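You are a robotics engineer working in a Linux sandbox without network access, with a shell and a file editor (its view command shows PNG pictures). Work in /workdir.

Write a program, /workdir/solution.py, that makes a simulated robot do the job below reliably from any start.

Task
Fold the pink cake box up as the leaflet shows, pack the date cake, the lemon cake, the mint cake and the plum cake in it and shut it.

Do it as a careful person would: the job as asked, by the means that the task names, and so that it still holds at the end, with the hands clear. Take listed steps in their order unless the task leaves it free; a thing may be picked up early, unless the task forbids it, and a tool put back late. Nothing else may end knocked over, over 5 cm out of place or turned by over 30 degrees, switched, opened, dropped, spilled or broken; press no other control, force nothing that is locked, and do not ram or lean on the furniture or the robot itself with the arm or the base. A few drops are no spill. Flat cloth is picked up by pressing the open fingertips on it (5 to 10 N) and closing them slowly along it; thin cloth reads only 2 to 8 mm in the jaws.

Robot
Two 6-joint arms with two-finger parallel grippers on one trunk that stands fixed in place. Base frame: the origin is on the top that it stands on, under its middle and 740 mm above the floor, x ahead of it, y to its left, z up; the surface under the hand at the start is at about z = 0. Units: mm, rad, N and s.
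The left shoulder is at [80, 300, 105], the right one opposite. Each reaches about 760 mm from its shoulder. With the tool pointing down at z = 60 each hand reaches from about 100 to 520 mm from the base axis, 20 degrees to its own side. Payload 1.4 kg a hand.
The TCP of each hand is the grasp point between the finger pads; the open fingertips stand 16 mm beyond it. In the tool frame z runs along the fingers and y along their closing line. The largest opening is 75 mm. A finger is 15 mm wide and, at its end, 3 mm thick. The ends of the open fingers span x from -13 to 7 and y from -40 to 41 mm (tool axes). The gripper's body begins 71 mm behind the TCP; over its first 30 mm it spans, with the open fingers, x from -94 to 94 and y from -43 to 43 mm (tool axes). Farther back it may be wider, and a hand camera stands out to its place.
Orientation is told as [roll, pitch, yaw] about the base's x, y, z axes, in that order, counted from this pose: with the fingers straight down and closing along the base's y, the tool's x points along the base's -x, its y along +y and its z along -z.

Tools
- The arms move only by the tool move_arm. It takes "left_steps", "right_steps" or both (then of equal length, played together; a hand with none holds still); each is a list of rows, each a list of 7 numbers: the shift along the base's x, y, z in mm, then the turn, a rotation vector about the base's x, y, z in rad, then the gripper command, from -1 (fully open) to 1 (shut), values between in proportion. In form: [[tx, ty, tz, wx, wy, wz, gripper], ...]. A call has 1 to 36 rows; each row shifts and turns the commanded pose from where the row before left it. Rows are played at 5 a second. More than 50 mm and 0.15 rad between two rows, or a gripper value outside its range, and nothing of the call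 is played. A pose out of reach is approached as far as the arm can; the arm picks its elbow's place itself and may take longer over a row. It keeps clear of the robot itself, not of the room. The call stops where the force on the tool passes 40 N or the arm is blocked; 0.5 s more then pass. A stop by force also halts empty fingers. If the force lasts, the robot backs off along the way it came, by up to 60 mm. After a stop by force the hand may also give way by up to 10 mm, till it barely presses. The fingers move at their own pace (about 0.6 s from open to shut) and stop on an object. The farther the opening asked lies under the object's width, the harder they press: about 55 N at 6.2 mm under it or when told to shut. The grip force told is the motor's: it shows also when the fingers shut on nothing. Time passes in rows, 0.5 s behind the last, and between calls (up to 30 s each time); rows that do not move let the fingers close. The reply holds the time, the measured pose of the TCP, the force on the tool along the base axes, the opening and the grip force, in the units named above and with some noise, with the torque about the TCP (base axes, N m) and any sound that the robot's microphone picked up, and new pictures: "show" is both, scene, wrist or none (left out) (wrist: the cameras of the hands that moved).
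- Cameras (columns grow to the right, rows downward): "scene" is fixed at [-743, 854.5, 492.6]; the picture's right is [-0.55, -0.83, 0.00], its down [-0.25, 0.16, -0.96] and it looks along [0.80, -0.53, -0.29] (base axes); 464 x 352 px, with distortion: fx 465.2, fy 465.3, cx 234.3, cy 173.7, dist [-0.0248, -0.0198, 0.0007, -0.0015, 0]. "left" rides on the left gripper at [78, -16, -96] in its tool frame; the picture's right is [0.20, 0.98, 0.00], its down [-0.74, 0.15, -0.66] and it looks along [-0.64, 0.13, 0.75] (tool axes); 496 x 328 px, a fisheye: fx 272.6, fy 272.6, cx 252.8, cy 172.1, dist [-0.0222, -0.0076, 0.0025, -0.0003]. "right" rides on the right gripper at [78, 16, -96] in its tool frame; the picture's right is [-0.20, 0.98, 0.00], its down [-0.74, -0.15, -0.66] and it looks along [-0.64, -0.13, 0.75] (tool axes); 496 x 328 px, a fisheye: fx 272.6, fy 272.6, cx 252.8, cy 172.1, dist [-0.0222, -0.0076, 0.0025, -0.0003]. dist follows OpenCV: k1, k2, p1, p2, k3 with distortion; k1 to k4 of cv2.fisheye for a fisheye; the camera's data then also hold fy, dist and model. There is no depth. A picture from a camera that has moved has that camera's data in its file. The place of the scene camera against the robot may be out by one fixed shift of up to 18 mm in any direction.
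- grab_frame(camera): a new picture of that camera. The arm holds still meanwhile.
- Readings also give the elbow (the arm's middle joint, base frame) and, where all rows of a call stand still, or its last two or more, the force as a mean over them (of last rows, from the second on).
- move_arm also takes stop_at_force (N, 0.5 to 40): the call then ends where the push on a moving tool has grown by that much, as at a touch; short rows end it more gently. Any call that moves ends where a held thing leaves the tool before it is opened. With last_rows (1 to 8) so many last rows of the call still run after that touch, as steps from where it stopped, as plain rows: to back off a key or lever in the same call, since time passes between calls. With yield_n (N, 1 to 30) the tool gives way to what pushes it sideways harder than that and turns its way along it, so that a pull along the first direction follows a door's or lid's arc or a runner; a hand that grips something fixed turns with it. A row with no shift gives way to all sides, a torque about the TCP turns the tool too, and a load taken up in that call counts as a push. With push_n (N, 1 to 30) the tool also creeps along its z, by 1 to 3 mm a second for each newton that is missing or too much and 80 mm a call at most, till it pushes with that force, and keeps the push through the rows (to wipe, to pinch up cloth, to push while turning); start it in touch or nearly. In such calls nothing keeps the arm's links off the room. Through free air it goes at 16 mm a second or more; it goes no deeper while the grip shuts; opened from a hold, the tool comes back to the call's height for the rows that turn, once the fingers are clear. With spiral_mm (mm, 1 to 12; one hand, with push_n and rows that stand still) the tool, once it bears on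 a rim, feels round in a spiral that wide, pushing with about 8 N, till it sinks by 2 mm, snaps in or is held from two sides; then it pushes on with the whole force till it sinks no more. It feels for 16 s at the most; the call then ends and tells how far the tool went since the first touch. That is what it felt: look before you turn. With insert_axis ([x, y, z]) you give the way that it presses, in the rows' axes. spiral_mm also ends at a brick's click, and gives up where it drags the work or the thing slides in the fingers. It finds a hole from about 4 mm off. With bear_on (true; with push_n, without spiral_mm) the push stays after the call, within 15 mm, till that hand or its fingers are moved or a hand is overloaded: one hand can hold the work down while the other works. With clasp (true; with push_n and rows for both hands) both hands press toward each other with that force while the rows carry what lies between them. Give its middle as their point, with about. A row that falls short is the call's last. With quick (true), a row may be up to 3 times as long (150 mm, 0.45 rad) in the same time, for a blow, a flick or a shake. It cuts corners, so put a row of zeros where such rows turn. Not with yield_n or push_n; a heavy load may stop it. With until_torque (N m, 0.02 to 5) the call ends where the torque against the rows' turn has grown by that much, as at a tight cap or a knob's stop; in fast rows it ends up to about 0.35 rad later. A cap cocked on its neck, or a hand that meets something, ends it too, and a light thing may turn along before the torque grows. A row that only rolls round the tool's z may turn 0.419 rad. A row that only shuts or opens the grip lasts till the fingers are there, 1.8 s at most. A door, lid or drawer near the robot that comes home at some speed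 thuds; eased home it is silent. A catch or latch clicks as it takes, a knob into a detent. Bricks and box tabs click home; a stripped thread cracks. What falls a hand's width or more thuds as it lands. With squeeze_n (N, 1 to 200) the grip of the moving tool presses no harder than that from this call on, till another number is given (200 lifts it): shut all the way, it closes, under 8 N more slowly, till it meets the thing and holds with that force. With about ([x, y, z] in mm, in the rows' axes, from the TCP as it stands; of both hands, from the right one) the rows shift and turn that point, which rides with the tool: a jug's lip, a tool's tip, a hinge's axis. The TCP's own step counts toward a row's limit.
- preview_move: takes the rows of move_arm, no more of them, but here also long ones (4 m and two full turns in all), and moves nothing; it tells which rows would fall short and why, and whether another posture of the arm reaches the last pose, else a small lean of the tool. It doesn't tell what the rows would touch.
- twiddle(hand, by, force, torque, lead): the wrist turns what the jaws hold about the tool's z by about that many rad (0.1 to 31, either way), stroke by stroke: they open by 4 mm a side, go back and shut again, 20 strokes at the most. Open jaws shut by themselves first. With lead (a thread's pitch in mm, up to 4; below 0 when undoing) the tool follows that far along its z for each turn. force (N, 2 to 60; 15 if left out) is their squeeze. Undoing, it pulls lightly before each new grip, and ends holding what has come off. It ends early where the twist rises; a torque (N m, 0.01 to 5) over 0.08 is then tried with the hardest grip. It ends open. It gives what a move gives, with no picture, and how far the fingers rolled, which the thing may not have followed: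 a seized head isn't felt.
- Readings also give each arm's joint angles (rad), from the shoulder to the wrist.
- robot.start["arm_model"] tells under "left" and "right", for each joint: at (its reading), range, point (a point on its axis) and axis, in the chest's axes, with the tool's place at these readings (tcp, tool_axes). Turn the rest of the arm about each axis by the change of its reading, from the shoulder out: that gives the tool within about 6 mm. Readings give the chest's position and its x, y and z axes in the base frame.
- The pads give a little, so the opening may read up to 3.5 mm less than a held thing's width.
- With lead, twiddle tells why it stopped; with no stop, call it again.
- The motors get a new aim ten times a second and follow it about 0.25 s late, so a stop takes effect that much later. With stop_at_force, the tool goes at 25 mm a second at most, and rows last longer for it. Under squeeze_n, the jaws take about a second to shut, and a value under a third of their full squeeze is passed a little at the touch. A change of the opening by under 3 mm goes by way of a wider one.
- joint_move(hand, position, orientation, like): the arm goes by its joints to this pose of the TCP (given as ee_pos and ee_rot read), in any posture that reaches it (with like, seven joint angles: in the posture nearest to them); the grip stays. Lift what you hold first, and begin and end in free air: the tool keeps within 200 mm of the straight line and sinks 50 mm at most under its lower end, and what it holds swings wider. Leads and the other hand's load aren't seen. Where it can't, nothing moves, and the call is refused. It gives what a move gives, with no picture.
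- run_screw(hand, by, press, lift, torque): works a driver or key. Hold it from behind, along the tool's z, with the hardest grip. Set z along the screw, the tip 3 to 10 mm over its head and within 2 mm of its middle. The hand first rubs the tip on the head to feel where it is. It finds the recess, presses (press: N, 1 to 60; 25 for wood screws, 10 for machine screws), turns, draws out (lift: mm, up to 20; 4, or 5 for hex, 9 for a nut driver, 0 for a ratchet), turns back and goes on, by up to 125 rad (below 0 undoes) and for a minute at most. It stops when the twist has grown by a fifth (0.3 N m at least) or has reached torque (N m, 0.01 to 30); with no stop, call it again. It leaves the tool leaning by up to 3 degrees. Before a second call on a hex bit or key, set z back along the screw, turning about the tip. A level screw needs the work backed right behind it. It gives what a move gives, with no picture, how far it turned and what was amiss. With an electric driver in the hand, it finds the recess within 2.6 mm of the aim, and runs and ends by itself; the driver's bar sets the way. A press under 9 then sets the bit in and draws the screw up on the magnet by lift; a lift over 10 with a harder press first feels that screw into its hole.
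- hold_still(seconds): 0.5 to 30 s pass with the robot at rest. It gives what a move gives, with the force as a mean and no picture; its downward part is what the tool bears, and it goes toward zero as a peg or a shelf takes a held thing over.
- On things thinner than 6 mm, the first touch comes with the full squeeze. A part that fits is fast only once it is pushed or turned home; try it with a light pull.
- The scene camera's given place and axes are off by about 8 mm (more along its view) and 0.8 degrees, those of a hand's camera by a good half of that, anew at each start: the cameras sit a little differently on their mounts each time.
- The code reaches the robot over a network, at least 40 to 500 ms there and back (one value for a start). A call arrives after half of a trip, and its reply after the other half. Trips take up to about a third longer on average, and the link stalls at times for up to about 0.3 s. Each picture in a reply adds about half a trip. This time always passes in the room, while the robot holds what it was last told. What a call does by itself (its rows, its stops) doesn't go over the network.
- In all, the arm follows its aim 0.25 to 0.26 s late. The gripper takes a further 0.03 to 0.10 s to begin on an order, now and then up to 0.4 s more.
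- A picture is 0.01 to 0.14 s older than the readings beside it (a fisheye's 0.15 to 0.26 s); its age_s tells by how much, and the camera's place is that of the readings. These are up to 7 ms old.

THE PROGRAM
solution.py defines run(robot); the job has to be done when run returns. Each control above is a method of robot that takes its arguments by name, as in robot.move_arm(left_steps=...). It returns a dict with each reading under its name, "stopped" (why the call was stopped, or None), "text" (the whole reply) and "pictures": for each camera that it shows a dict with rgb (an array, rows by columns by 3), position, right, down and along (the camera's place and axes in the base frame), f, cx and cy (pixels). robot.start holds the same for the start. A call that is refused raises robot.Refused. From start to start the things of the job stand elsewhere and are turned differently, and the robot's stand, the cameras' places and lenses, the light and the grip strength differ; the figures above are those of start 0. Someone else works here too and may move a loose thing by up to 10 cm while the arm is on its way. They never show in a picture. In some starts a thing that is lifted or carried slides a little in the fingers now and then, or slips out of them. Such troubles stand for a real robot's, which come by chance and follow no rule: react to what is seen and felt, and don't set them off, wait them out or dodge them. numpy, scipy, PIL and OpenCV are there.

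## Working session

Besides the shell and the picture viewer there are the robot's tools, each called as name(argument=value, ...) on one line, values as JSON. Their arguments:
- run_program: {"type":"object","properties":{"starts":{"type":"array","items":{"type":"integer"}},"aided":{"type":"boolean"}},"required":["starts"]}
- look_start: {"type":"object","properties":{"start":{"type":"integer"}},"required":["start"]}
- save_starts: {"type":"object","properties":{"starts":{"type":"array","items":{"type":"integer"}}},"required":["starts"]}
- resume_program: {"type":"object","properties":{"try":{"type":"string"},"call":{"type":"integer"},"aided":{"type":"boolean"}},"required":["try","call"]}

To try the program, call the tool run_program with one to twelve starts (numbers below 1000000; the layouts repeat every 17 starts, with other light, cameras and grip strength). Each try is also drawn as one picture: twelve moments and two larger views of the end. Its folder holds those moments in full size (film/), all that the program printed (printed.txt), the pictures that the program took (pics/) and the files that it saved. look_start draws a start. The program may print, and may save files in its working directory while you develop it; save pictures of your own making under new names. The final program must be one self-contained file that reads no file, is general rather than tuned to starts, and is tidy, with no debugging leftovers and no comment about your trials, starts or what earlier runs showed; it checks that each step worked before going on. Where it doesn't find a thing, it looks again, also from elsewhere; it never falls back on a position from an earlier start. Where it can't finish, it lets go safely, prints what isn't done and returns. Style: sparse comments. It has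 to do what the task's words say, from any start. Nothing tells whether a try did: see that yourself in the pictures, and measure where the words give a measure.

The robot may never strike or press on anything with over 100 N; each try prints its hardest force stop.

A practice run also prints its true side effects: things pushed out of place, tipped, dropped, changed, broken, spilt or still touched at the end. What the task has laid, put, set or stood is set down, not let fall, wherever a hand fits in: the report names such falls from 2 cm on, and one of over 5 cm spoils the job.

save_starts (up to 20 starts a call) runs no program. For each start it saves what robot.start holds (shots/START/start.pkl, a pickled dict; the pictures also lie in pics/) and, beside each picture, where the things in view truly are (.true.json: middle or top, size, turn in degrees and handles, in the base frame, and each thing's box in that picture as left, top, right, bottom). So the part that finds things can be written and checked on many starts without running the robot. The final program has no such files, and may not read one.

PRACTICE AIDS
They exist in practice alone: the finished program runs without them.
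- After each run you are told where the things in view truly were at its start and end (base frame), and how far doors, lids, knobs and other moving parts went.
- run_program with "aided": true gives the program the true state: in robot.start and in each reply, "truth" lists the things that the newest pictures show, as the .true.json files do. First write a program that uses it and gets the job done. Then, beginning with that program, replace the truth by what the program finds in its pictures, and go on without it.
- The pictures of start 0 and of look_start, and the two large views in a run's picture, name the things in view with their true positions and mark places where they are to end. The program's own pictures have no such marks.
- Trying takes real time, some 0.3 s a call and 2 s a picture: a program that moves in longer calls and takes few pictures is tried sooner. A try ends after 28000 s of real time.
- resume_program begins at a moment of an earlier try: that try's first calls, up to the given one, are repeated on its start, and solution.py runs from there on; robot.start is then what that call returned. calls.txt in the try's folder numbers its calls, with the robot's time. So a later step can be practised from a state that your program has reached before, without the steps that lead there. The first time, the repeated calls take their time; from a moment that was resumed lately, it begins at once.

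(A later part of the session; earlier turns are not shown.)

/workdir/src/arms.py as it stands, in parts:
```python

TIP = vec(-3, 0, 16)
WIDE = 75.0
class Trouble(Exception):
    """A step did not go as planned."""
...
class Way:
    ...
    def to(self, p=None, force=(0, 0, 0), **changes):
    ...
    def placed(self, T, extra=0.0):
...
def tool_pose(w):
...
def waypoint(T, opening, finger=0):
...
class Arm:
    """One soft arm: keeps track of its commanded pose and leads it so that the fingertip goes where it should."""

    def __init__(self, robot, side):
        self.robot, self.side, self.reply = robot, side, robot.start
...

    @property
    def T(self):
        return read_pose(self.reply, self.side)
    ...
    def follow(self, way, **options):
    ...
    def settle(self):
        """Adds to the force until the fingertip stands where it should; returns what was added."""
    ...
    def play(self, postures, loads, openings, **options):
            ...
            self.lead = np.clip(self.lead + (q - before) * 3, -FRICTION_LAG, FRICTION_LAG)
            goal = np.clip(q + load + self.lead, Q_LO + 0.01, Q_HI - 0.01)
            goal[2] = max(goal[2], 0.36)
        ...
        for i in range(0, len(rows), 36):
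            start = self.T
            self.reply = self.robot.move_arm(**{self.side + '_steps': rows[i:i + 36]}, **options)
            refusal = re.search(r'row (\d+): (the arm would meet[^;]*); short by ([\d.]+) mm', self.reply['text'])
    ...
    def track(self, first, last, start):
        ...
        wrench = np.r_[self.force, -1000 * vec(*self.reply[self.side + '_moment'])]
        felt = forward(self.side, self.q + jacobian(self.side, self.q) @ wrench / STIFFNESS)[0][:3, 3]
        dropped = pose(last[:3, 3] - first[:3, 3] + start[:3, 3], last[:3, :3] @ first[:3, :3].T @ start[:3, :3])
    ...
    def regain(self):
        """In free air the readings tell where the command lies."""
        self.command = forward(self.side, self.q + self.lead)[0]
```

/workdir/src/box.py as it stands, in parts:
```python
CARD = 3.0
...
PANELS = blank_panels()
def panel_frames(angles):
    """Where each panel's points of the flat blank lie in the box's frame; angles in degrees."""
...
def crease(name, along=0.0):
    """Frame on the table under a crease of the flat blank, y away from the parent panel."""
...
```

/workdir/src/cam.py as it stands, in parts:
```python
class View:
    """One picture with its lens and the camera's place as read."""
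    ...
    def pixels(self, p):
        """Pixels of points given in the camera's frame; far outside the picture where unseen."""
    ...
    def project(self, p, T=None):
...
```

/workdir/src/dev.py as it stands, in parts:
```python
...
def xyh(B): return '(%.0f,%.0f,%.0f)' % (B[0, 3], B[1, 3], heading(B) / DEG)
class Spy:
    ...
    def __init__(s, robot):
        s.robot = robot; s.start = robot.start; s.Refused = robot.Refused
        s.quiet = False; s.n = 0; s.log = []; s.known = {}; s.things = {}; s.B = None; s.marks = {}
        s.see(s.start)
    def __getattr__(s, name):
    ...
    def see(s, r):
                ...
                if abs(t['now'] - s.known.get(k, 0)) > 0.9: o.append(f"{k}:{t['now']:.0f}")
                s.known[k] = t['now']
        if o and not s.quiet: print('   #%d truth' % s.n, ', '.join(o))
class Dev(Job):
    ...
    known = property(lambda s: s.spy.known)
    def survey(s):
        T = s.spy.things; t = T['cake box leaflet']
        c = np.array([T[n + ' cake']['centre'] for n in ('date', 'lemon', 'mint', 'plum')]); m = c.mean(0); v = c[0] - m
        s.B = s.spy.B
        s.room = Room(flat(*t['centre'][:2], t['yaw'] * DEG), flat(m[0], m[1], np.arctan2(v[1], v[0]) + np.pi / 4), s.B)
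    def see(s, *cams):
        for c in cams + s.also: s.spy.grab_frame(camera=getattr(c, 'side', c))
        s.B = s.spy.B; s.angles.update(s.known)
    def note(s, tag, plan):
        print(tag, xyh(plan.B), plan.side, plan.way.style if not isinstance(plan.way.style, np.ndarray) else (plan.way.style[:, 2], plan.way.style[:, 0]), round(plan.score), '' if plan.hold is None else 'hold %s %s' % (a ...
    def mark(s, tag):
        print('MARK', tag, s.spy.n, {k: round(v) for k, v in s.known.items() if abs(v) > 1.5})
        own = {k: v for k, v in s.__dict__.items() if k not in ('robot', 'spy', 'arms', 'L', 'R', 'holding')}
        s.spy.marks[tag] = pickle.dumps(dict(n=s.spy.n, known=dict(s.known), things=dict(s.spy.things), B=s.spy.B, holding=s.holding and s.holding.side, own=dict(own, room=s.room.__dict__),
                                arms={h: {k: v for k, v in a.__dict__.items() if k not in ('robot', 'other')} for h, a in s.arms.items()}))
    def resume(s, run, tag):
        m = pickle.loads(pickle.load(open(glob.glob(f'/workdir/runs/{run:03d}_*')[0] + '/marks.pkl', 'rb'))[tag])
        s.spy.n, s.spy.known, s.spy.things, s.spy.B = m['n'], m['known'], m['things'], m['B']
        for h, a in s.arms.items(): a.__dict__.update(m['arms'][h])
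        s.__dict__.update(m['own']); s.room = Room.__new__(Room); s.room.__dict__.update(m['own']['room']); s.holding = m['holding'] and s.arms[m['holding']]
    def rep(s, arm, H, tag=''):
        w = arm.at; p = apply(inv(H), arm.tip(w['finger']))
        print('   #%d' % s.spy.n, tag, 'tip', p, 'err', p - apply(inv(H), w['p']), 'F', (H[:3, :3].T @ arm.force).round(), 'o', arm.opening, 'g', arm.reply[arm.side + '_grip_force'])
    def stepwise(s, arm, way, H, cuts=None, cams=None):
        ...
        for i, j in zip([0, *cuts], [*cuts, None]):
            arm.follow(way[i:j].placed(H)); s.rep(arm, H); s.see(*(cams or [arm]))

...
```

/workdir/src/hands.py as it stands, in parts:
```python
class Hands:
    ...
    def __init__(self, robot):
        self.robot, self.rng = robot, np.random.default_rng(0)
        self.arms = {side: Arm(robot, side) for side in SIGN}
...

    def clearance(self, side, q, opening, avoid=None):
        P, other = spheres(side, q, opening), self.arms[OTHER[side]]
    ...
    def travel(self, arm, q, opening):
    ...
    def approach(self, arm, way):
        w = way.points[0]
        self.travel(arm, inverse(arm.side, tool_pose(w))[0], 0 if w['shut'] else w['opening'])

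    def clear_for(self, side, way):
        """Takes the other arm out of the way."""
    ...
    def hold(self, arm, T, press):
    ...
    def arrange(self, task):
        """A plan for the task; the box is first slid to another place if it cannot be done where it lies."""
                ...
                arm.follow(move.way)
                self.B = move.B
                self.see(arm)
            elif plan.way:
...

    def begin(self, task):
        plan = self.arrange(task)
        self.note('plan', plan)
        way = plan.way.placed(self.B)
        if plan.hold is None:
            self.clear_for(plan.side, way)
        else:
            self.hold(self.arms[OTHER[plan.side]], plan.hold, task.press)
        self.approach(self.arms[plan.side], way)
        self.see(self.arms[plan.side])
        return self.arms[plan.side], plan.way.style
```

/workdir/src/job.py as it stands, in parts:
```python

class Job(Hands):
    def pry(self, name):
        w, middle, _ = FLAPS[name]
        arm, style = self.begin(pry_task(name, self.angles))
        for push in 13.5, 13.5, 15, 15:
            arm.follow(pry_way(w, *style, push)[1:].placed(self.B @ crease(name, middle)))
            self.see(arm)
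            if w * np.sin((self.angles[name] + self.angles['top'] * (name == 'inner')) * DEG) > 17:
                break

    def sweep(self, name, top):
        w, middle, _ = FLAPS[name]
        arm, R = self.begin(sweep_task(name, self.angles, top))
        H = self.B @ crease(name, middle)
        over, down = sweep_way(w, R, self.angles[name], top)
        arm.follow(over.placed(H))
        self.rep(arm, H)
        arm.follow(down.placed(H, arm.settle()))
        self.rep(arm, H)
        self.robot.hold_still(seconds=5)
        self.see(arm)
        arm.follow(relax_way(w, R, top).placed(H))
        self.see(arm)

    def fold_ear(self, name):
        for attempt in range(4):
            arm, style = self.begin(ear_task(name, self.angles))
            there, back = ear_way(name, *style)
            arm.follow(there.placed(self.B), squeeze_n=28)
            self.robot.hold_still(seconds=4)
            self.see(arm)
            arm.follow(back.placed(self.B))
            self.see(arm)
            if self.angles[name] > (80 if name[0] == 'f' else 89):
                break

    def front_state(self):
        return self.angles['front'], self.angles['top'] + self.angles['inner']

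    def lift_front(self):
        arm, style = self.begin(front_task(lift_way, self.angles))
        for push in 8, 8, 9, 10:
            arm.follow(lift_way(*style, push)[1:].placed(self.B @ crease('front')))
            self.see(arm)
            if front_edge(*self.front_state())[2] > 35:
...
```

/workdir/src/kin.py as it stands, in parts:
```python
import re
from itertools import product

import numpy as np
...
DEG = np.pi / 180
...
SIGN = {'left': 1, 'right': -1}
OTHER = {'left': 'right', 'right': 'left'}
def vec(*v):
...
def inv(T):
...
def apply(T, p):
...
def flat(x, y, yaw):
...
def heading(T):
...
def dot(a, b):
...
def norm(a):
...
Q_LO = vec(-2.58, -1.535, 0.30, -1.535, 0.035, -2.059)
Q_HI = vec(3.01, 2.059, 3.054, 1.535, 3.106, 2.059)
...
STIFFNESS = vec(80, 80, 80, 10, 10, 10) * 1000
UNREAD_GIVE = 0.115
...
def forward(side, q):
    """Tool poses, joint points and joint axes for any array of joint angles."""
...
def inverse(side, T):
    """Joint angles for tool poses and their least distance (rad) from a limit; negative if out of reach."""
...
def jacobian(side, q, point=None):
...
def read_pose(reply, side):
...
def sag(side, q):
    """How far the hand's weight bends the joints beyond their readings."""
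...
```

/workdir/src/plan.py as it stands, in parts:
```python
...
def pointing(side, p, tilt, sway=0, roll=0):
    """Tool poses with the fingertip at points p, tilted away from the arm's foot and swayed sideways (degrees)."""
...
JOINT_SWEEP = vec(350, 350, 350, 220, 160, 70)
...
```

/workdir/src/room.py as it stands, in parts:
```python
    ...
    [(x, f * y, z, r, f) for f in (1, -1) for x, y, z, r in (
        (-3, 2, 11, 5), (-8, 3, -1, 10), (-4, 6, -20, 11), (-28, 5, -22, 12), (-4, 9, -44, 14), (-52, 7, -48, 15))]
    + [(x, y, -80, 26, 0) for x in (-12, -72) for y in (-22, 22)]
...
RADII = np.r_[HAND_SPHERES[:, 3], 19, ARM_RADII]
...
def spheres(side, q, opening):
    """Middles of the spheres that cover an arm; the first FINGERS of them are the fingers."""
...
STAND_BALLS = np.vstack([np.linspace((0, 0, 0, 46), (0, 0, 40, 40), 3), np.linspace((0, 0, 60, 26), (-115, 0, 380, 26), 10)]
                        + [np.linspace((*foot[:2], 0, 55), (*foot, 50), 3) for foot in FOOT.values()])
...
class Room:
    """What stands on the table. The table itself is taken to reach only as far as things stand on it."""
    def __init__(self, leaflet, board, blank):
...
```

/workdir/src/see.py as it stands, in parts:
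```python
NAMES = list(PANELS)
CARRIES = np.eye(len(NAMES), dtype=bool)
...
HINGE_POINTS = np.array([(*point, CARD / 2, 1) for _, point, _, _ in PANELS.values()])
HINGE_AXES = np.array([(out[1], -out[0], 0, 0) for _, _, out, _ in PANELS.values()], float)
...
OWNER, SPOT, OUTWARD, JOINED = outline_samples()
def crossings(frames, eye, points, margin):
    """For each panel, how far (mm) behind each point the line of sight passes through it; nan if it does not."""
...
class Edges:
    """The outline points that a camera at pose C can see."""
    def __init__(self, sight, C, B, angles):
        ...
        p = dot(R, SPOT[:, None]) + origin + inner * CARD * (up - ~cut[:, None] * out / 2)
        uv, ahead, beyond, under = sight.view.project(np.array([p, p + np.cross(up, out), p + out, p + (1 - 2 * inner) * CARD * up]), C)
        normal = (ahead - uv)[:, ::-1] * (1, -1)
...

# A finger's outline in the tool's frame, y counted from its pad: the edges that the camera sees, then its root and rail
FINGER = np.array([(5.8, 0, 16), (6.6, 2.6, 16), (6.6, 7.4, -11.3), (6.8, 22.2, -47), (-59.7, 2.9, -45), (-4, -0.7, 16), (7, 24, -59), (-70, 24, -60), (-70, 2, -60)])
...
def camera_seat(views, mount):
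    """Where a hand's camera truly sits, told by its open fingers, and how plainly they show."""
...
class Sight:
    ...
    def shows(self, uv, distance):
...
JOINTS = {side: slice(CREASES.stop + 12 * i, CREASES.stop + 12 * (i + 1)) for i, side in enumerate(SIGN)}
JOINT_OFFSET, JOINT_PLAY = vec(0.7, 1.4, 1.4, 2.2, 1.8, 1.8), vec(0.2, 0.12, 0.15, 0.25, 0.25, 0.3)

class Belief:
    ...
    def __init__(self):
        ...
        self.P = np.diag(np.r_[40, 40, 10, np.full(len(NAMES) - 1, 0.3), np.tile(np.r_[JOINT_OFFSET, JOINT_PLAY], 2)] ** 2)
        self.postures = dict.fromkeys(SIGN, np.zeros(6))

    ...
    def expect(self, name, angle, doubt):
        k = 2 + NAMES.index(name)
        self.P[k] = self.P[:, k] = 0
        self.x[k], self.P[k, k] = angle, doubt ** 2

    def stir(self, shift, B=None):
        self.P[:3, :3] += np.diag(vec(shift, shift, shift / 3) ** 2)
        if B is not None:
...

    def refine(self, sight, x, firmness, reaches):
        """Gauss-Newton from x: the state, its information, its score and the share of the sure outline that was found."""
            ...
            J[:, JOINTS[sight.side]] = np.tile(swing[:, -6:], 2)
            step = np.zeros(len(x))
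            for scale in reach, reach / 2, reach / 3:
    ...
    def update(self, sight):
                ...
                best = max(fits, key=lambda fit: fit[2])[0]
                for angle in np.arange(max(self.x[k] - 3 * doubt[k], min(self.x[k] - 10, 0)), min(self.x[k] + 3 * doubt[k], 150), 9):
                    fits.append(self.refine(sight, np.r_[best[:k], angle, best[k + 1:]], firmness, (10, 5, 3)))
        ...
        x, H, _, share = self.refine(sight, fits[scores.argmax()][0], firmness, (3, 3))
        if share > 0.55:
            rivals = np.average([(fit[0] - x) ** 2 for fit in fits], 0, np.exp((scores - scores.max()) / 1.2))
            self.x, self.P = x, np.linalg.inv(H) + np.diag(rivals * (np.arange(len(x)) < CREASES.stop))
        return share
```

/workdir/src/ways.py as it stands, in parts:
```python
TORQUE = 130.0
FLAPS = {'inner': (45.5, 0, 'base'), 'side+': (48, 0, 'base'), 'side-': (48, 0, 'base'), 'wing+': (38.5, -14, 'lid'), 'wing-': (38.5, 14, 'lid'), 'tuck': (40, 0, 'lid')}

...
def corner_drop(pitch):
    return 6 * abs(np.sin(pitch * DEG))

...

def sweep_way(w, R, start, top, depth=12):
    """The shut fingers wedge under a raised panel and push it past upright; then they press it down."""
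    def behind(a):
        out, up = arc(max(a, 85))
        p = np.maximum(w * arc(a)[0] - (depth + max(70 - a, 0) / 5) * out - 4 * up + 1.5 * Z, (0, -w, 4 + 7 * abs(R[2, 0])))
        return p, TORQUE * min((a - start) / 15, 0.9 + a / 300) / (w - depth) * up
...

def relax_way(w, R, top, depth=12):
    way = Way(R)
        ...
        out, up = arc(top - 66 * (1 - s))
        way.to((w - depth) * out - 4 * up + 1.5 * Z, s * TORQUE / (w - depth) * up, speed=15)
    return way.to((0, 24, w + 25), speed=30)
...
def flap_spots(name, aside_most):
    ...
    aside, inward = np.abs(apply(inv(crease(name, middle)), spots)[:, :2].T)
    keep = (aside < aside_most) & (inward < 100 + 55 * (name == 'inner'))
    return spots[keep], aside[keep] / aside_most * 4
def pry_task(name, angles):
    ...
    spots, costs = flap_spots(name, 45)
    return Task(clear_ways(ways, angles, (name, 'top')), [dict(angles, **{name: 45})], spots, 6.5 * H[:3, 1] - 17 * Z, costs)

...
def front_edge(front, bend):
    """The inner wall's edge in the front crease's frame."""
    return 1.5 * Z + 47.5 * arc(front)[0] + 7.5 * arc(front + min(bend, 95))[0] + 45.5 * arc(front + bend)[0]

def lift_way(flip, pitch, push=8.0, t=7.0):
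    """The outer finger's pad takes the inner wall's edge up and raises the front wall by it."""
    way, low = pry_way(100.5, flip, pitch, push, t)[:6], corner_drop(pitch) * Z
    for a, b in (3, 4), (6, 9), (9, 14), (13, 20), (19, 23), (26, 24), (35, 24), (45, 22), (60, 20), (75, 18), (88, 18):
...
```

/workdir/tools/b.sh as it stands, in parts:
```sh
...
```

View /workdir/view/a.png

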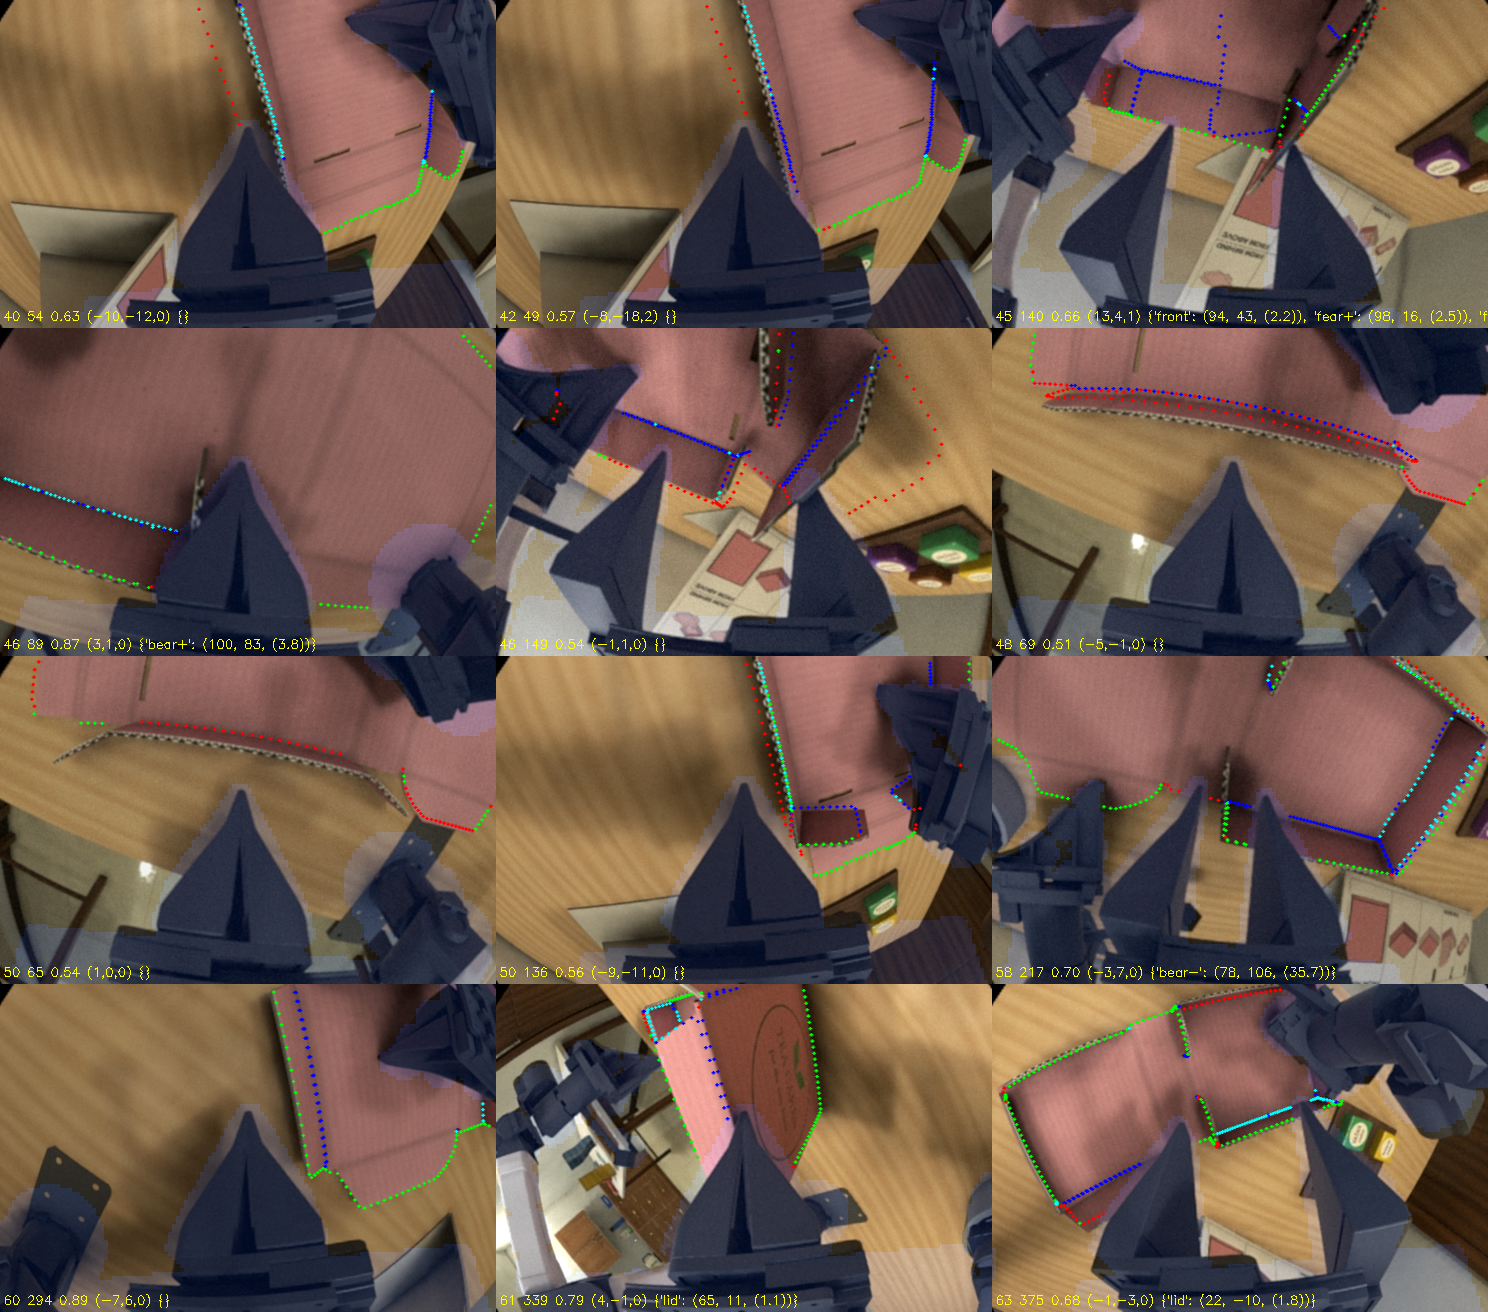

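```bash
cd /workdir && for r in 050 052 053 054 055 056; do echo == $r; sed -n '/^def main/,$p' runs/${r}_*/solution.py | cut -c1-210; done; grep -v '^ *$' runs/056_*/printed.txt | cut -c1-150 | tail -32;  grep -h MARK runs/050_*/printed.txt runs/052_*/printed.txt| cut -c1-200
```

```text
== 050
def main(d):
    d.resume(42, 'sides')
    for s in '+-': d.sweep('side' + s, 154)
    d.mark('sides')
    for n in 'bear+', 'bear-', 'fear+', 'fear-': d.fold_ear(n)
    d.mark('ears')
    for s in '+-': d.nudge('side' + s)
    d.mark('nudged')
    d.lift_front(); d.mark('lifted')
    arm, style = d.begin(front_task(lambda *a: roll_way(*a, *d.front_state()), d.angles)); d.mark('roll')
    H = d.B @ crease('front')
    way = roll_way(*style, *d.front_state()).to(opening=10, p=(0, -9, 16)).to(shut=True)
    n = len(way.points)
    d.stepwise(arm, way, H, range(n - 10, n))
    d.mark('rolled')
== 052
def main(d):
    d.resume(50, 'rolled')
    arm = d.L; H = d.B @ crease('front'); R = lean(0, 0, -30)
    d.let_go(); d.see(d.R)
    way = Way(R, 9, 0).to((0, -4, 16), shut=True).to(opening=14, shut=False).to(opening=20).to(opening=30).to(opening=3, shut=True).to().to().to().to(force=-10*Z, R=lean(-10, 0, -30)).to(force=-10*Z, R=lean(10,
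    d.clear_for('left', way.placed(H)); d.see(d.R)
    d.stepwise(arm, way, H)
    print(d.spy.log[-2]['text'])
    d.mark('open')
== 053
def main(d):
    d.resume(50, 'roll')
    arm, style = d.L, (0, -30)
    H = d.B @ crease('front')
    full = roll_way(*style, *d.front_state()).to(opening=10, p=(0, -9, 16)).to(shut=True).to().to().to(opening=30, shut=False, p=(0, -19, 16))
    n = len(full.points)
    way = full[:n - 11]
    print([(w['p'], w['opening']) for w in full.points])
    low = 3 * Z
    for y, z, fy, fz in (-20, 58, -2, -8), (-15, 52, 1, -12), (-12, 51, 4, -16), (-12, 51, 7, -18), (-16, 50, 0, -14), (-24, 46, -1, -8), (-30, 38, 0, -5):
        way.to(vec(0, y, z) + low, (0, fy, fz), opening=50, R=lean(8, *style))
    way = way + full[n - 7:]
    d.stepwise(arm, way, H, range(n - 11, len(way.points)))
    d.mark('rolled')
== 054
def main(d):
    d.resume(50, 'roll')
    arm, style = d.L, (0, -30)
    H = d.B @ crease('front')
    way = roll_way(*style, *d.front_state()).to().to(opening=30, shut=False, p=(0, -19, 16))
    n = len(way.points)
    d.stepwise(arm, way, H, range(n - 10, n))
    d.mark('rolled')
== 055
def main(d):
    d.resume(50, 'roll')
    arm, style = d.L, (0, -30)
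    H = d.B @ crease('front')
    way = roll_way(*style, *d.front_state()).to()
    n = len(way.points)
    try: d.stepwise(arm, way, H, [])
    except Slip: d.see(arm); d.stepwise(arm, way[-3:], H)
    d.stepwise(arm, way.to(opening=30, shut=False, p=(0, -19, 16)).to((0, -19, 70))[-2:], H)
    d.mark('rolled')
== 056
def main(d):
    d.resume(50, 'roll')
    arm, style = d.L, (0, -30)
    H = d.B @ crease('front')
    way = roll_way(*style, *d.front_state())[:-3]
    d.stepwise(arm, way, H, []); d.mark('half')
    way = Way(points=way.points[-1:]).to((0, -18, 27), opening=21).to((0, -17, 22), opening=18).to((0, -13, 21), opening=14).to((0, -9, 21), opening=10).to(shut=True).to(force=-15*Z).to(shut=False, opening=14).
    for i in range(len(way.points)):
        try: d.stepwise(arm, way[i:i+1], H)
        except Slip: d.stepwise(arm, way[i:i+1], H)
        if i == 4: d.mark('pinched')
    d.mark('rolled')
   #0 truth box (255,178,26), side-:82, inner:1, fear-:87, side+:86, front:29, top:18, fear+:79, bear-:5, bear+:22
   #158  tip [ -1.6 -20.6  35.7] err [-1.6 -2.6 -2.3] F [-1. -2. -7.] o 24.2 g 2.6
   #159 truth box (256,178,26), top:98, inner:45, front:88, fear+:90, side-:90, fear-:90, side+:90
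MARK half 159 {'fear+': 90, 'front': 88, 'top': 98, 'inner': 45, 'side+': 90, 'fear-': 90, 'bear+': 22, 'side-': 90, 'bear-': 5}
   #160  tip [  1.  -20.9  31. ] err [ 1.  -2.9  4. ] F [ 2. -0. -6.] o 24.2 g 1.5
   #161 truth inner:51
   #162  tip [  2.3 -17.7  25.3] err [ 2.3 -0.7  3.3] F [ 1.  0. -6.] o 20.9 g 9.5
   #163 truth inner:63, top:96
   #164  tip [  1.1 -15.5  25.6] err [ 1.1 -2.5  4.6] F [ 2.  2. -8.] o 18.3 g 18.8
   #165 truth inner:78, top:84, front:90, side-:89
   #166 stopped in row 1 (left hand): the held thing left the tool; the commanded pose is now the measured one
   #167  tip [ 2.2 -7.9 25.4] err [2.2 1.1 4.4] F [ 3. -1. -9.] o 10.4 g 9.1
   #168 truth inner:108, top:69
   #169  tip [ 2.1 -7.1 25. ] err [2.1 1.9 4. ] F [ 2.  0. -8.] o 8.6 g 47.0
   #170 truth inner:106, top:75, side+:89
MARK pinched 170 {'fear+': 90, 'front': 90, 'top': 75, 'inner': 106, 'side+': 89, 'fear-': 90, 'bear+': 22, 'side-': 89, 'bear-': 5}
   #171  tip [-0.3 -8.2 21. ] err [-0.3  0.8  0. ] F [  1.   1. -20.] o 8.6 g 47.2
   #173  tip [-3.7 -9.9 12.6] err [-3.7 -0.9 -8.4] F [0. 0. 0.] o 11.7 g 0.3
   #174 truth box (254,177,27), inner:102, top:77
   #175  tip [  2.  -18.9  22.8] err [2.  0.1 1.8] F [0. 1. 1.] o 30.2 g 0.1
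   #177  tip [ -0.8 -19.   69.8] err [-0.8 -0.  -0.2] F [ 0. -1.  1.] o 30.2 g 0.1
MARK rolled 178 {'fear+': 90, 'front': 90, 'top': 77, 'inner': 102, 'side+': 89, 'fear-': 90, 'bear+': 22, 'side-': 89, 'bear-': 5}
MARK sides 76 {'fear+': -25, 'side+': 90, 'bear+': -25, 'side-': 82}
MARK ears 122 {'fear+': 75, 'side+': 86, 'fear-': 88, 'bear+': 22, 'side-': 66, 'bear-': 5}
MARK nudged 138 {'fear+': 75, 'side+': 90, 'fear-': 88, 'bear+': 22, 'side-': 83, 'bear-': 5}
MARK lifted 147 {'fear+': 75, 'front': 37, 'top': 18, 'side+': 81, 'fear-': 88, 'bear+': 22, 'side-': 83, 'bear-': 5}
MARK roll 157 {'fear+': 79, 'front': 29, 'top': 18, 'side+': 86, 'fear-': 87, 'bear+': 22, 'side-': 82, 'bear-': 5}
MARK rolled 179 {'fear+': 90, 'front': 90, 'top': 67, 'inner': 113, 'side+': 88, 'fear-': 90, 'bear+': 22, 'side-': 88, 'bear-': 5}
MARK open 205 {'fear+': 90, 'front': 90, 'top': 62, 'inner': 117, 'side+': 88, 'fear-': 90, 'bear+': 22, 'side-': 88, 'lid': -5, 'bear-': 5}
```

```bash
cd /workdir && python3 - <<'E'
exec(open('tools/ed.py').read())
sub('kin',"import re\n","import re\nimport time\n")
cut('see',"        uv, ahead, beyond, under =","# A finger's outline",'''        across = (1 - 2 * inner) * CARD * up
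        uv, ahead, beyond, under = sight.view.project(np.array([p, p + np.cross(up, out), p + out, p + across]), C)
        normal, bare = (ahead - uv)[:, ::-1] * (1, -1), cut & (dot(eye - p, out) > 0) & (p[:, 2] > 7)
        normal *= (np.sign(dot(normal, np.where(bare[:, None], under, beyond) - uv)) / (norm(normal) + 1e-9))[:, None]
        broad, strip = dot(normal, beyond - uv) > 0.12, bare & (dot(normal, under - uv) > 1.8)
        fold = dot(up, self.frames[JOINED, :3, 2]) < 0.8
        keep = np.flatnonzero(sight.shows(uv, norm(p - eye)) & (broad | strip) & (cut | fold))
        other = np.arange(len(NAMES))[:, None] != OWNER
        keep = keep[~((crossings(self.frames, eye, (p - 2.5 * out * ~strip[:, None])[keep], 1.2) < -0.5) & other[:, keep]).any(0)]
        past = p + np.where(strip[:, None], 1.7 * across, 3.5 * out)
        backed = ((crossings(self.frames, eye, past[keep], 0.8) > -9) & other[:, keep]).any(0)
        near, far = backed | broad[keep], keep[backed & strip[keep]]
        self.sure = np.r_[(~backed | strip[keep])[near], strip[far]]
        near = keep[near]
        self.owner, self.weight = OWNER[np.r_[near, far]], np.minimum(norm(ahead - uv), 1)[np.r_[near, far]]
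        self.p, self.uv, self.normal = np.r_[p[near], (p + across)[far]], np.r_[uv[near], under[far]], np.r_[normal[near], -normal[far]]


''')
cut('see',"    def refine(self","            step = np.zeros",'''    def slopes(self, sight, x):
        """The edges in view, and how they move across the picture with each part of the state."""
        T, points, axes = forward(sight.side, sight.q + self.offsets(sight.side, x))
        edges = Edges(sight, T @ sight.seat, *self.box(x))
        slope = dot(sight.view.project(edges.p + 0.1 * np.eye(3)[:, None], T @ sight.seat) - edges.uv, edges.normal).T / 0.1
        points = np.vstack([dot(edges.frames, HINGE_POINTS[:, None])[:, :3], points])
        axes = np.vstack([Z, dot(edges.frames, HINGE_AXES[:, None])[1:, :3], -axes])
        swing = (np.cross(edges.p, slope) @ axes.T + slope @ np.cross(points, axes).T) * DEG
        J = np.zeros((len(slope), len(x)))
        J[:, :CREASES.stop] = np.hstack([slope[:, :2], swing[:, :-6] * CARRIES.T[edges.owner]])
        J[:, JOINTS[sight.side]] = np.tile(swing[:, -6:], 2)
        return edges, J

    def haze(self, sight, names, P=None):
        """The doubt about the hand's place over the box and about the named creases; under 1 is good enough."""
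        P = self.P if P is None else P
        tip, J = apply(forward(sight.side, sight.q)[0], TIP), np.zeros((3, len(self.x)))
        J[:, :3] = -np.column_stack([X, Y, np.cross(Z, tip - self.x[:3]) * DEG])
        J[:, JOINTS[sight.side]] = np.tile(jacobian(sight.side, sight.q, tip)[:, :3].T * DEG, 2)
        return np.sqrt(max([np.trace(J @ P @ J.T) / 16] + [np.diag(P)[2 + NAMES.index(name)] / 16 for name in names]))

    def promise(self, sight, names):
        edges, J = self.slopes(sight, self.x)
        return self.haze(sight, names, np.linalg.inv(np.linalg.inv(self.P) + J.T @ (J * 0.2 * (edges.weight * edges.sure)[:, None])))

    def refine(self, sight, x, firmness, reaches):
        """Gauss-Newton from x: the state, its information, its score and the share of the sure outline that was found."""
        for reach in reaches:
            edges, J = self.slopes(sight, x)
            if len(J) < 4 or x[CREASES].max() > 140:
                return x, firmness, -99.0, 0.0
            miss, plain = sight.offsets(edges, reach)
''')
sub('see',"3 * doubt[k], 150)","3 * doubt[k], 130)")
sub('arms',"TIP = vec(-3, 0, 16)","TIP = vec(1.3, 0, 16)")
cut('arms',"    def __init__(self, robot, side):","    @property\n    def opening",'''    def __init__(self, robot, side, belief):
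        self.robot, self.side, self.belief, self.reply = robot, side, belief, robot.start
        self.other, self.asked, self.view = None, self.opening, View(robot.start['pictures'][side])
        self.seat = self.mount = inv(self.read) @ self.view.T
        self.forget()

    def forget(self):
        self.command, self.lead = self.read, np.zeros(6)
        self.at = waypoint(self.T, self.opening)

    @property
    def read(self):
        return read_pose(self.reply, self.side)

    def bent(self, read):
        """The joint angles at a pose as read, with the bending that the motors do not sense."""
        q = inverse(self.side, read)[0]
        return q + sag(self.side, q) - UNREAD_GIVE * (inverse(self.side, self.command)[0] - q)

    @property
    def q(self):
        return self.bent(self.read) + self.belief.offsets(self.side)

    @property
    def T(self):
        return forward(self.side, self.q)[0]

''')
sub('arms',"goal = np.clip(q + load + self.lead, Q_LO + 0.01, Q_HI - 0.01)","goal = q - self.belief.offsets(self.side) - sag(self.side, q) + (1 + UNREAD_GIVE) * load + self.lead\n            goal = np.clip(goal, Q_LO + 0.01, Q_HI - 0.01)",
"            start = self.T\n","            start = self.read\n",
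"        felt = forward(self.side, self.q + jacobian(self.side, self.q) @ wrench / STIFFNESS)[0][:3, 3]","        q = inverse(self.side, self.read)[0]\n        felt = forward(self.side, q + jacobian(self.side, q) @ wrench / STIFFNESS)[0][:3, 3]",
"self.command = forward(self.side, self.q + self.lead)[0]","self.command = forward(self.side, inverse(self.side, self.read)[0] + self.lead)[0]")
sub('room',"(-3, 2, 11, 5), (-8, 3, -1, 10), (-4, 6, -20, 11)","(0, 2, 11, 5), (-7, 3, -1, 11), (-4, 6, -20, 11)")
cut('hands',"        self.robot, self.rng =","    def clearance",'''        self.robot, self.rng, self.belief = robot, np.random.default_rng(0), Belief()
        self.arms = {side: Arm(robot, side, self.belief) for side in SIGN}
        for side, arm in self.arms.items():
            arm.other = self.arms[OTHER[side]]
        self.room = self.holding = None
        self.packed = []

    @property
    def B(self):
        return self.belief.box(self.belief.x)[0]

    @property
    def angles(self):
        return self.belief.box(self.belief.x)[1]

    def sight(self, arm, q):
        balls = np.vstack([np.c_[spheres(arm.other.side, arm.other.q, arm.other.opening), RADII], STAND_BALLS])
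        balls[:, :3] = apply(inv(forward(arm.side, q + self.belief.offsets(arm.side))[0] @ arm.seat), balls[:, :3])
        return Sight(arm.view, arm.side, q, arm.seat, arm.opening, balls)

    def snap(self, arm):
        time.sleep(0.5)
        arm.view = View(self.robot.grab_frame(camera=arm.side)['pictures'][arm.side])
        return self.sight(arm, arm.bent(arm.view.T @ inv(arm.mount)))

    def outlooks(self, arm, target, heights=(65, 190)):
        """Free postures in which the hand's camera sees the target past the fingers, the nearest first."""
        spots = self.rng.uniform((-280, -280, heights[0]), (280, 280, heights[1]), (150, 40, 3)) + target * (1, 1, 0)
        T = np.concatenate([pointing(arm.side, p, *self.rng.uniform((-20, -30, -105), (45, 30, 105))) for p in spots])
        q, reach = inverse(arm.side, T)
        C = T @ arm.seat
        u, v = arm.view.pixels(dot(np.swapaxes(C[:, :3, :3], 1, 2), (target - C[:, :3, 3])[:, None])).T
        q = q[(reach > 0.1) & (np.abs(u / arm.view.w - 0.5) < 0.3) & (np.abs(v / arm.view.h - 0.25) < 0.13)]
        q = q[self.clearance(arm.side, q, arm.opening) > 25]
        return q[np.argsort(norm((q - arm.q) * JOINT_SWEEP))]

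    def see(self, arm, *names):
        """Looks until the box's place and the named creases are known; returns whether the hand had to move for it."""
        for attempt in range(6):
            sight = self.snap(arm)
            if self.belief.update(sight) < FOUND:
                self.belief.stir(min(6 * 2.5 ** attempt, 40), creases=3 * attempt)
            elif self.belief.haze(sight, names) < 1 + attempt / 3:
                self.report(sight, names)
                return attempt > 0
            self.report(sight, names)
            name = max(names, key=self.belief.doubt, default='base')
            postures = self.outlooks(arm, apply(self.B @ panel_frames(self.angles)[name], vec(*np.mean(PANELS[name][3], 0), 0)))[:30]
            if len(postures):
                cost = [self.belief.promise(self.sight(arm, q - self.belief.offsets(arm.side)), names) for q in postures]
                self.travel(arm, postures[np.argmin(cost + norm((postures - arm.q) * JOINT_SWEEP) / 1500)], arm.at['opening'])
        raise Trouble('the box is not seen plainly')

''')
sub('hands',"                self.B = move.B\n","                self.belief.stir(9, move.B, 2)\n")
cut('hands',"    def begin(self",None,'''    def begin(self, task):
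        """Brings both hands into place for a task; returns the working arm and the style of its way."""
        for _ in range(4):
            plan = self.arrange(task)
            self.note('plan', plan)
            arm, way = self.arms[plan.side], plan.way.placed(self.B)
            if plan.hold is None:
                self.clear_for(plan.side, way)
            else:
                self.hold(arm.other, plan.hold, task.press)
            self.approach(arm, way)
            self.belief.stir(3)
            if self.see(arm):
                self.approach(arm, plan.way.placed(self.B))
            if norm(apply(self.B, task.points) - apply(plan.B, task.points)).max() < 18:
                return arm, plan.way.style
        raise Trouble('the box does not stay in place')
''')
sub('see',"    def stir(self, shift, B=None):\n        self.P[:3, :3] += np.diag(vec(shift, shift, shift / 3) ** 2)",
"    def stir(self, shift, B=None, creases=0.0):\n        self.P[:3, :3] += np.diag(vec(shift, shift, shift / 3) ** 2)\n        self.P[CREASES, CREASES] += np.diag([(creases * (name not in self.fixed)) ** 2 for name in NAMES[1:]])",
"        self.postures = dict.fromkeys(SIGN, np.zeros(6))","        self.postures, self.fixed = dict.fromkeys(SIGN, np.zeros(6)), set(NAMES)",
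"        k = 2 + NAMES.index(name)\n        self.P[k] =","        (self.fixed.add if doubt < 1 else self.fixed.discard)(name)\n        k = 2 + NAMES.index(name)\n        self.P[k] =",
"share > 0.55","share >= FOUND","JOINT_OFFSET, JOINT_PLAY =","FOUND = 0.62\nJOINT_OFFSET, JOINT_PLAY =","        return share\n","        self.share = share\n        return share\n")
sub('ways',"return 6 * abs(np.sin(pitch * DEG))","return 5.4 * abs(np.sin(pitch * DEG))\n\n\ndef half_tip(R, direction):\n    return np.abs(direction @ R) @ (5.4, 2, 0)",
"'inner': (45.5, 0, 'base'), ","","(inward < 100 + 55 * (name == 'inner'))","(inward < 100)","clear_ways(ways, angles, (name, 'top'))","clear_ways(ways, angles, (name,))",
"def sweep_way(w, R, start, top, depth=12):","def sweep_way(w, R, start, top, depth=10):",
"* out - 4 * up + 1.5 * Z, (0, -w, 4 + 7 * abs(R[2, 0])))","* out - (1.5 + half_tip(R, up)) * up + 1.5 * Z, (0, -w, 2 + half_tip(R, Z)))",
"def relax_way(w, R, top, depth=12):","def relax_way(w, R, top, depth=10):","way.to((w - depth) * out - 4 * up + 1.5 * Z,","way.to((w - depth) * out - (1.5 + half_tip(R, up)) * up + 1.5 * Z,",
"way, low = pry_way(100.5,","way, low = pry_way(99,","+ 45.5 * arc(front + bend)[0]","+ 44 * arc(front + bend)[0]")
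cut('job',"class Job","    def front_state",'''class Job(Hands):
    def after(self, arm, shift=4, **expected):
        """Looks at what a piece of work has done; expected: crease -> (angle, doubt)."""
        self.belief.stir(shift, creases=2)
        for name, (angle, doubt) in expected.items():
            self.belief.expect(name, angle, doubt)
        return self.see(arm, *[name for name in expected if expected[name][1] > 8])

    def pry(self, name):
        w, middle, _ = FLAPS[name]
        arm, style = self.begin(pry_task(name, self.angles))
        for push in 13.5, 13.5, 15, 15:
            way = pry_way(w, *style, push).placed(self.B @ crease(name, middle))
            self.approach(arm, way)
            arm.follow(way)
            self.after(arm, **{name: (20, 20)})
            if self.gapes(name):
                break

    def gapes(self, name):
        return FLAPS[name][0] * np.sin(min(self.angles[name], 90) * DEG) > 17

    def sweep(self, name, top):
        w, middle, _ = FLAPS[name]
        arm, R = self.begin(sweep_task(name, self.angles, top))
        H = self.B @ crease(name, middle)
        over, down = sweep_way(w, R, self.angles[name], top)
        arm.follow(over.placed(H))
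        self.rep(arm, H)
        arm.follow(down.placed(H, arm.settle()))
        self.rep(arm, H)
        self.robot.hold_still(seconds=5)
        self.peek(arm)
        arm.follow(relax_way(w, R, top).placed(H))
        ears = {ear: (self.angles[ear] - 6, 8) for ear in PANELS if PANELS[ear][0] == name}
        self.after(arm, **{name: (0.58 * top, 20)}, **ears)

    def fold_flap(self, name, least, top):
        for attempt in range(5):
            if self.angles[name] >= least:
                return
            if not self.gapes(name):
                self.pry(name)
            if self.gapes(name):
                self.sweep(name, top)

    def fold_ear(self, name):
        side = PANELS[name][0]
        for attempt in range(4):
            arm, style = self.begin(ear_task(name, self.angles))
            there, back = ear_way(name, *style)
            arm.follow(there.placed(self.B), squeeze_n=28)
            self.robot.hold_still(seconds=4)
            self.peek(arm)
            arm.follow(back.placed(self.B))
            self.after(arm, 10, **{name: (0.58 * style[2], 20), side: (self.angles[side], 6)})
            if self.angles[name] > (80 if name[0] == 'f' else 87):
                break

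''')
sub('job',"""            arm.follow(lift_way(*style, push)[1:].placed(self.B @ crease('front')))
            self.see(arm)""","""            way = lift_way(*style, push).placed(self.B @ crease('front'))
            self.approach(arm, way)
            arm.follow(way)
            self.after(arm, front=(25, 18), top=(12, 12), inner=(0, 3))""")
sub('hands',"        w = way.points[0]\n        self.travel(arm, inverse(arm.side, tool_pose(w))[0], 0 if w['shut'] else w['opening'])",
"        w = way.points[0]\n        q = inverse(arm.side, tool_pose(w))[0]\n        if norm((q - arm.q) * JOINT_SWEEP) > 20:\n            self.travel(arm, q, 0 if w['shut'] else w['opening'])")
cut('dev',"    def survey(s):","    def note(",'''    def survey(s):
        T = s.spy.things; t = T['cake box leaflet']
        c = np.array([T[n + ' cake']['centre'] for n in ('date', 'lemon', 'mint', 'plum')]); m = c.mean(0); v = c[0] - m
        s.belief.stir(0, s.spy.B)
        s.room = Room(flat(*t['centre'][:2], t['yaw'] * DEG), flat(m[0], m[1], np.arctan2(v[1], v[0]) + np.pi / 4), s.B)
        for arm in s.L, s.R:
            views = []
            for x in 60, -150, -50:
                q = s.outlooks(arm, apply(s.B, x * X), (70, 140)); s.travel(arm, q[min(len(views) * 10, len(q) - 1)], 75); views.append((s.snap(arm).q, arm.view))
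            arm.seat, plain = camera_seat([v for _, v in views], arm.mount); print('seat', apply(arm.mount @ inv(arm.seat), TIP), round(plain, 2))
            for q, arm.view in views: sight = s.sight(arm, q); s.belief.update(sight); s.report(sight, ())
    def peek(s, *cams):
        for c in cams + s.also: s.spy.grab_frame(camera=getattr(c, 'side', c))
    def snap(s, arm):
        s.spy.quiet = True; sight = Job.snap(s, arm); s.spy.quiet = False
        s.prior = pickle.dumps(s.belief.__dict__)
        return sight
    def report(s, sight, names):
        b = s.belief; D = inv(s.spy.B) @ s.B; a = s.angles
        print('   #%d see %s %.2f h%.1f' % (s.spy.n, sight.side[0], b.share, b.haze(sight, names)), xyh(s.spy.B), 'd(%.0f,%.0f,%.1f)' % (*D[:2, 3], heading(D) / DEG),
              *['%s %.0f(%+.0f~%.0f)' % (k, s.known.get(k, 0), a[k] - s.known.get(k, 0), b.doubt(k)) + '?' * (k not in s.spy.fresh) for k in NAMES[1:] if k in names or k in s.spy.fresh and abs(a[k] - s.known[k]) > 5])
        s.spy.log[-1].setdefault('looks', []).append(dict(side=sight.side, q=sight.q, seat=sight.seat, range=sight.range, view=sight.view.__dict__, prior=s.prior, post=pickle.dumps(b.__dict__), known=dict(s.known), B=s.spy.B))
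''')
sub('dev',"        o = []\n","        o = []; s.fresh = set()\n","                s.known[k] = t['now']","                s.known[k] = t['now']; s.fresh.add(k)",
"('robot', 'spy', 'arms', 'L', 'R', 'holding')","('robot', 'spy', 'arms', 'L', 'R', 'holding', 'belief')","holding=s.holding and s.holding.side,","holding=s.holding and s.holding.side, belief=s.belief.__dict__,",
"not in ('robot', 'other')","not in ('robot', 'other', 'belief', 'view')","        for h, a in s.arms.items(): a.__dict__.update(m['arms'][h])","        s.belief.__dict__.update(m['belief'])\n        for h, a in s.arms.items(): a.__dict__.update(m['arms'][h])",
"s.rep(arm, H); s.see(*(cams or [arm]))","s.rep(arm, H); s.peek(*(cams or [arm]))",
"        s.robot = robot; s.start = robot.start;","        s.robot = robot; s.start = robot.start\n        if s.start.get('time', 1) > 0: s.start = dict(s.start if 'left_ee_pos' in s.start else robot.hold_still(seconds=0.5), pictures=pickle.load(open('/workdir/shots/1/start.pkl', 'rb'))['pictures'], truth=[])\n        s.extra = int('left_ee_pos' not in robot.start);",
"m['n'], m['known']","m['n'] + s.spy.extra, m['known']")
E
cat > src/t1.py <<'E'

def main(d):
    d.survey(); d.mark('survey')
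    for s in '+-': d.fold_flap('side' + s, 76, 142); d.mark('side' + s)
    for n in 'fear+', 'fear-', 'bear+', 'bear-': d.fold_ear(n)
    d.mark('ears')
    d.lift_front(); d.mark('lifted')
E
tools/b.sh t1; sed -n '1,3p;100,104p' runs/065_start1/calls.txt | cut -c1-200
```

```text
1 8.0 s move_arm
2 10.8 s move_arm
3 12.1 s move_arm
100 290.8 s move_arm
101 293.2 s move_arm
102 296.2 s move_arm
103 298.8 s move_arm
104 301.0 s move_arm
```

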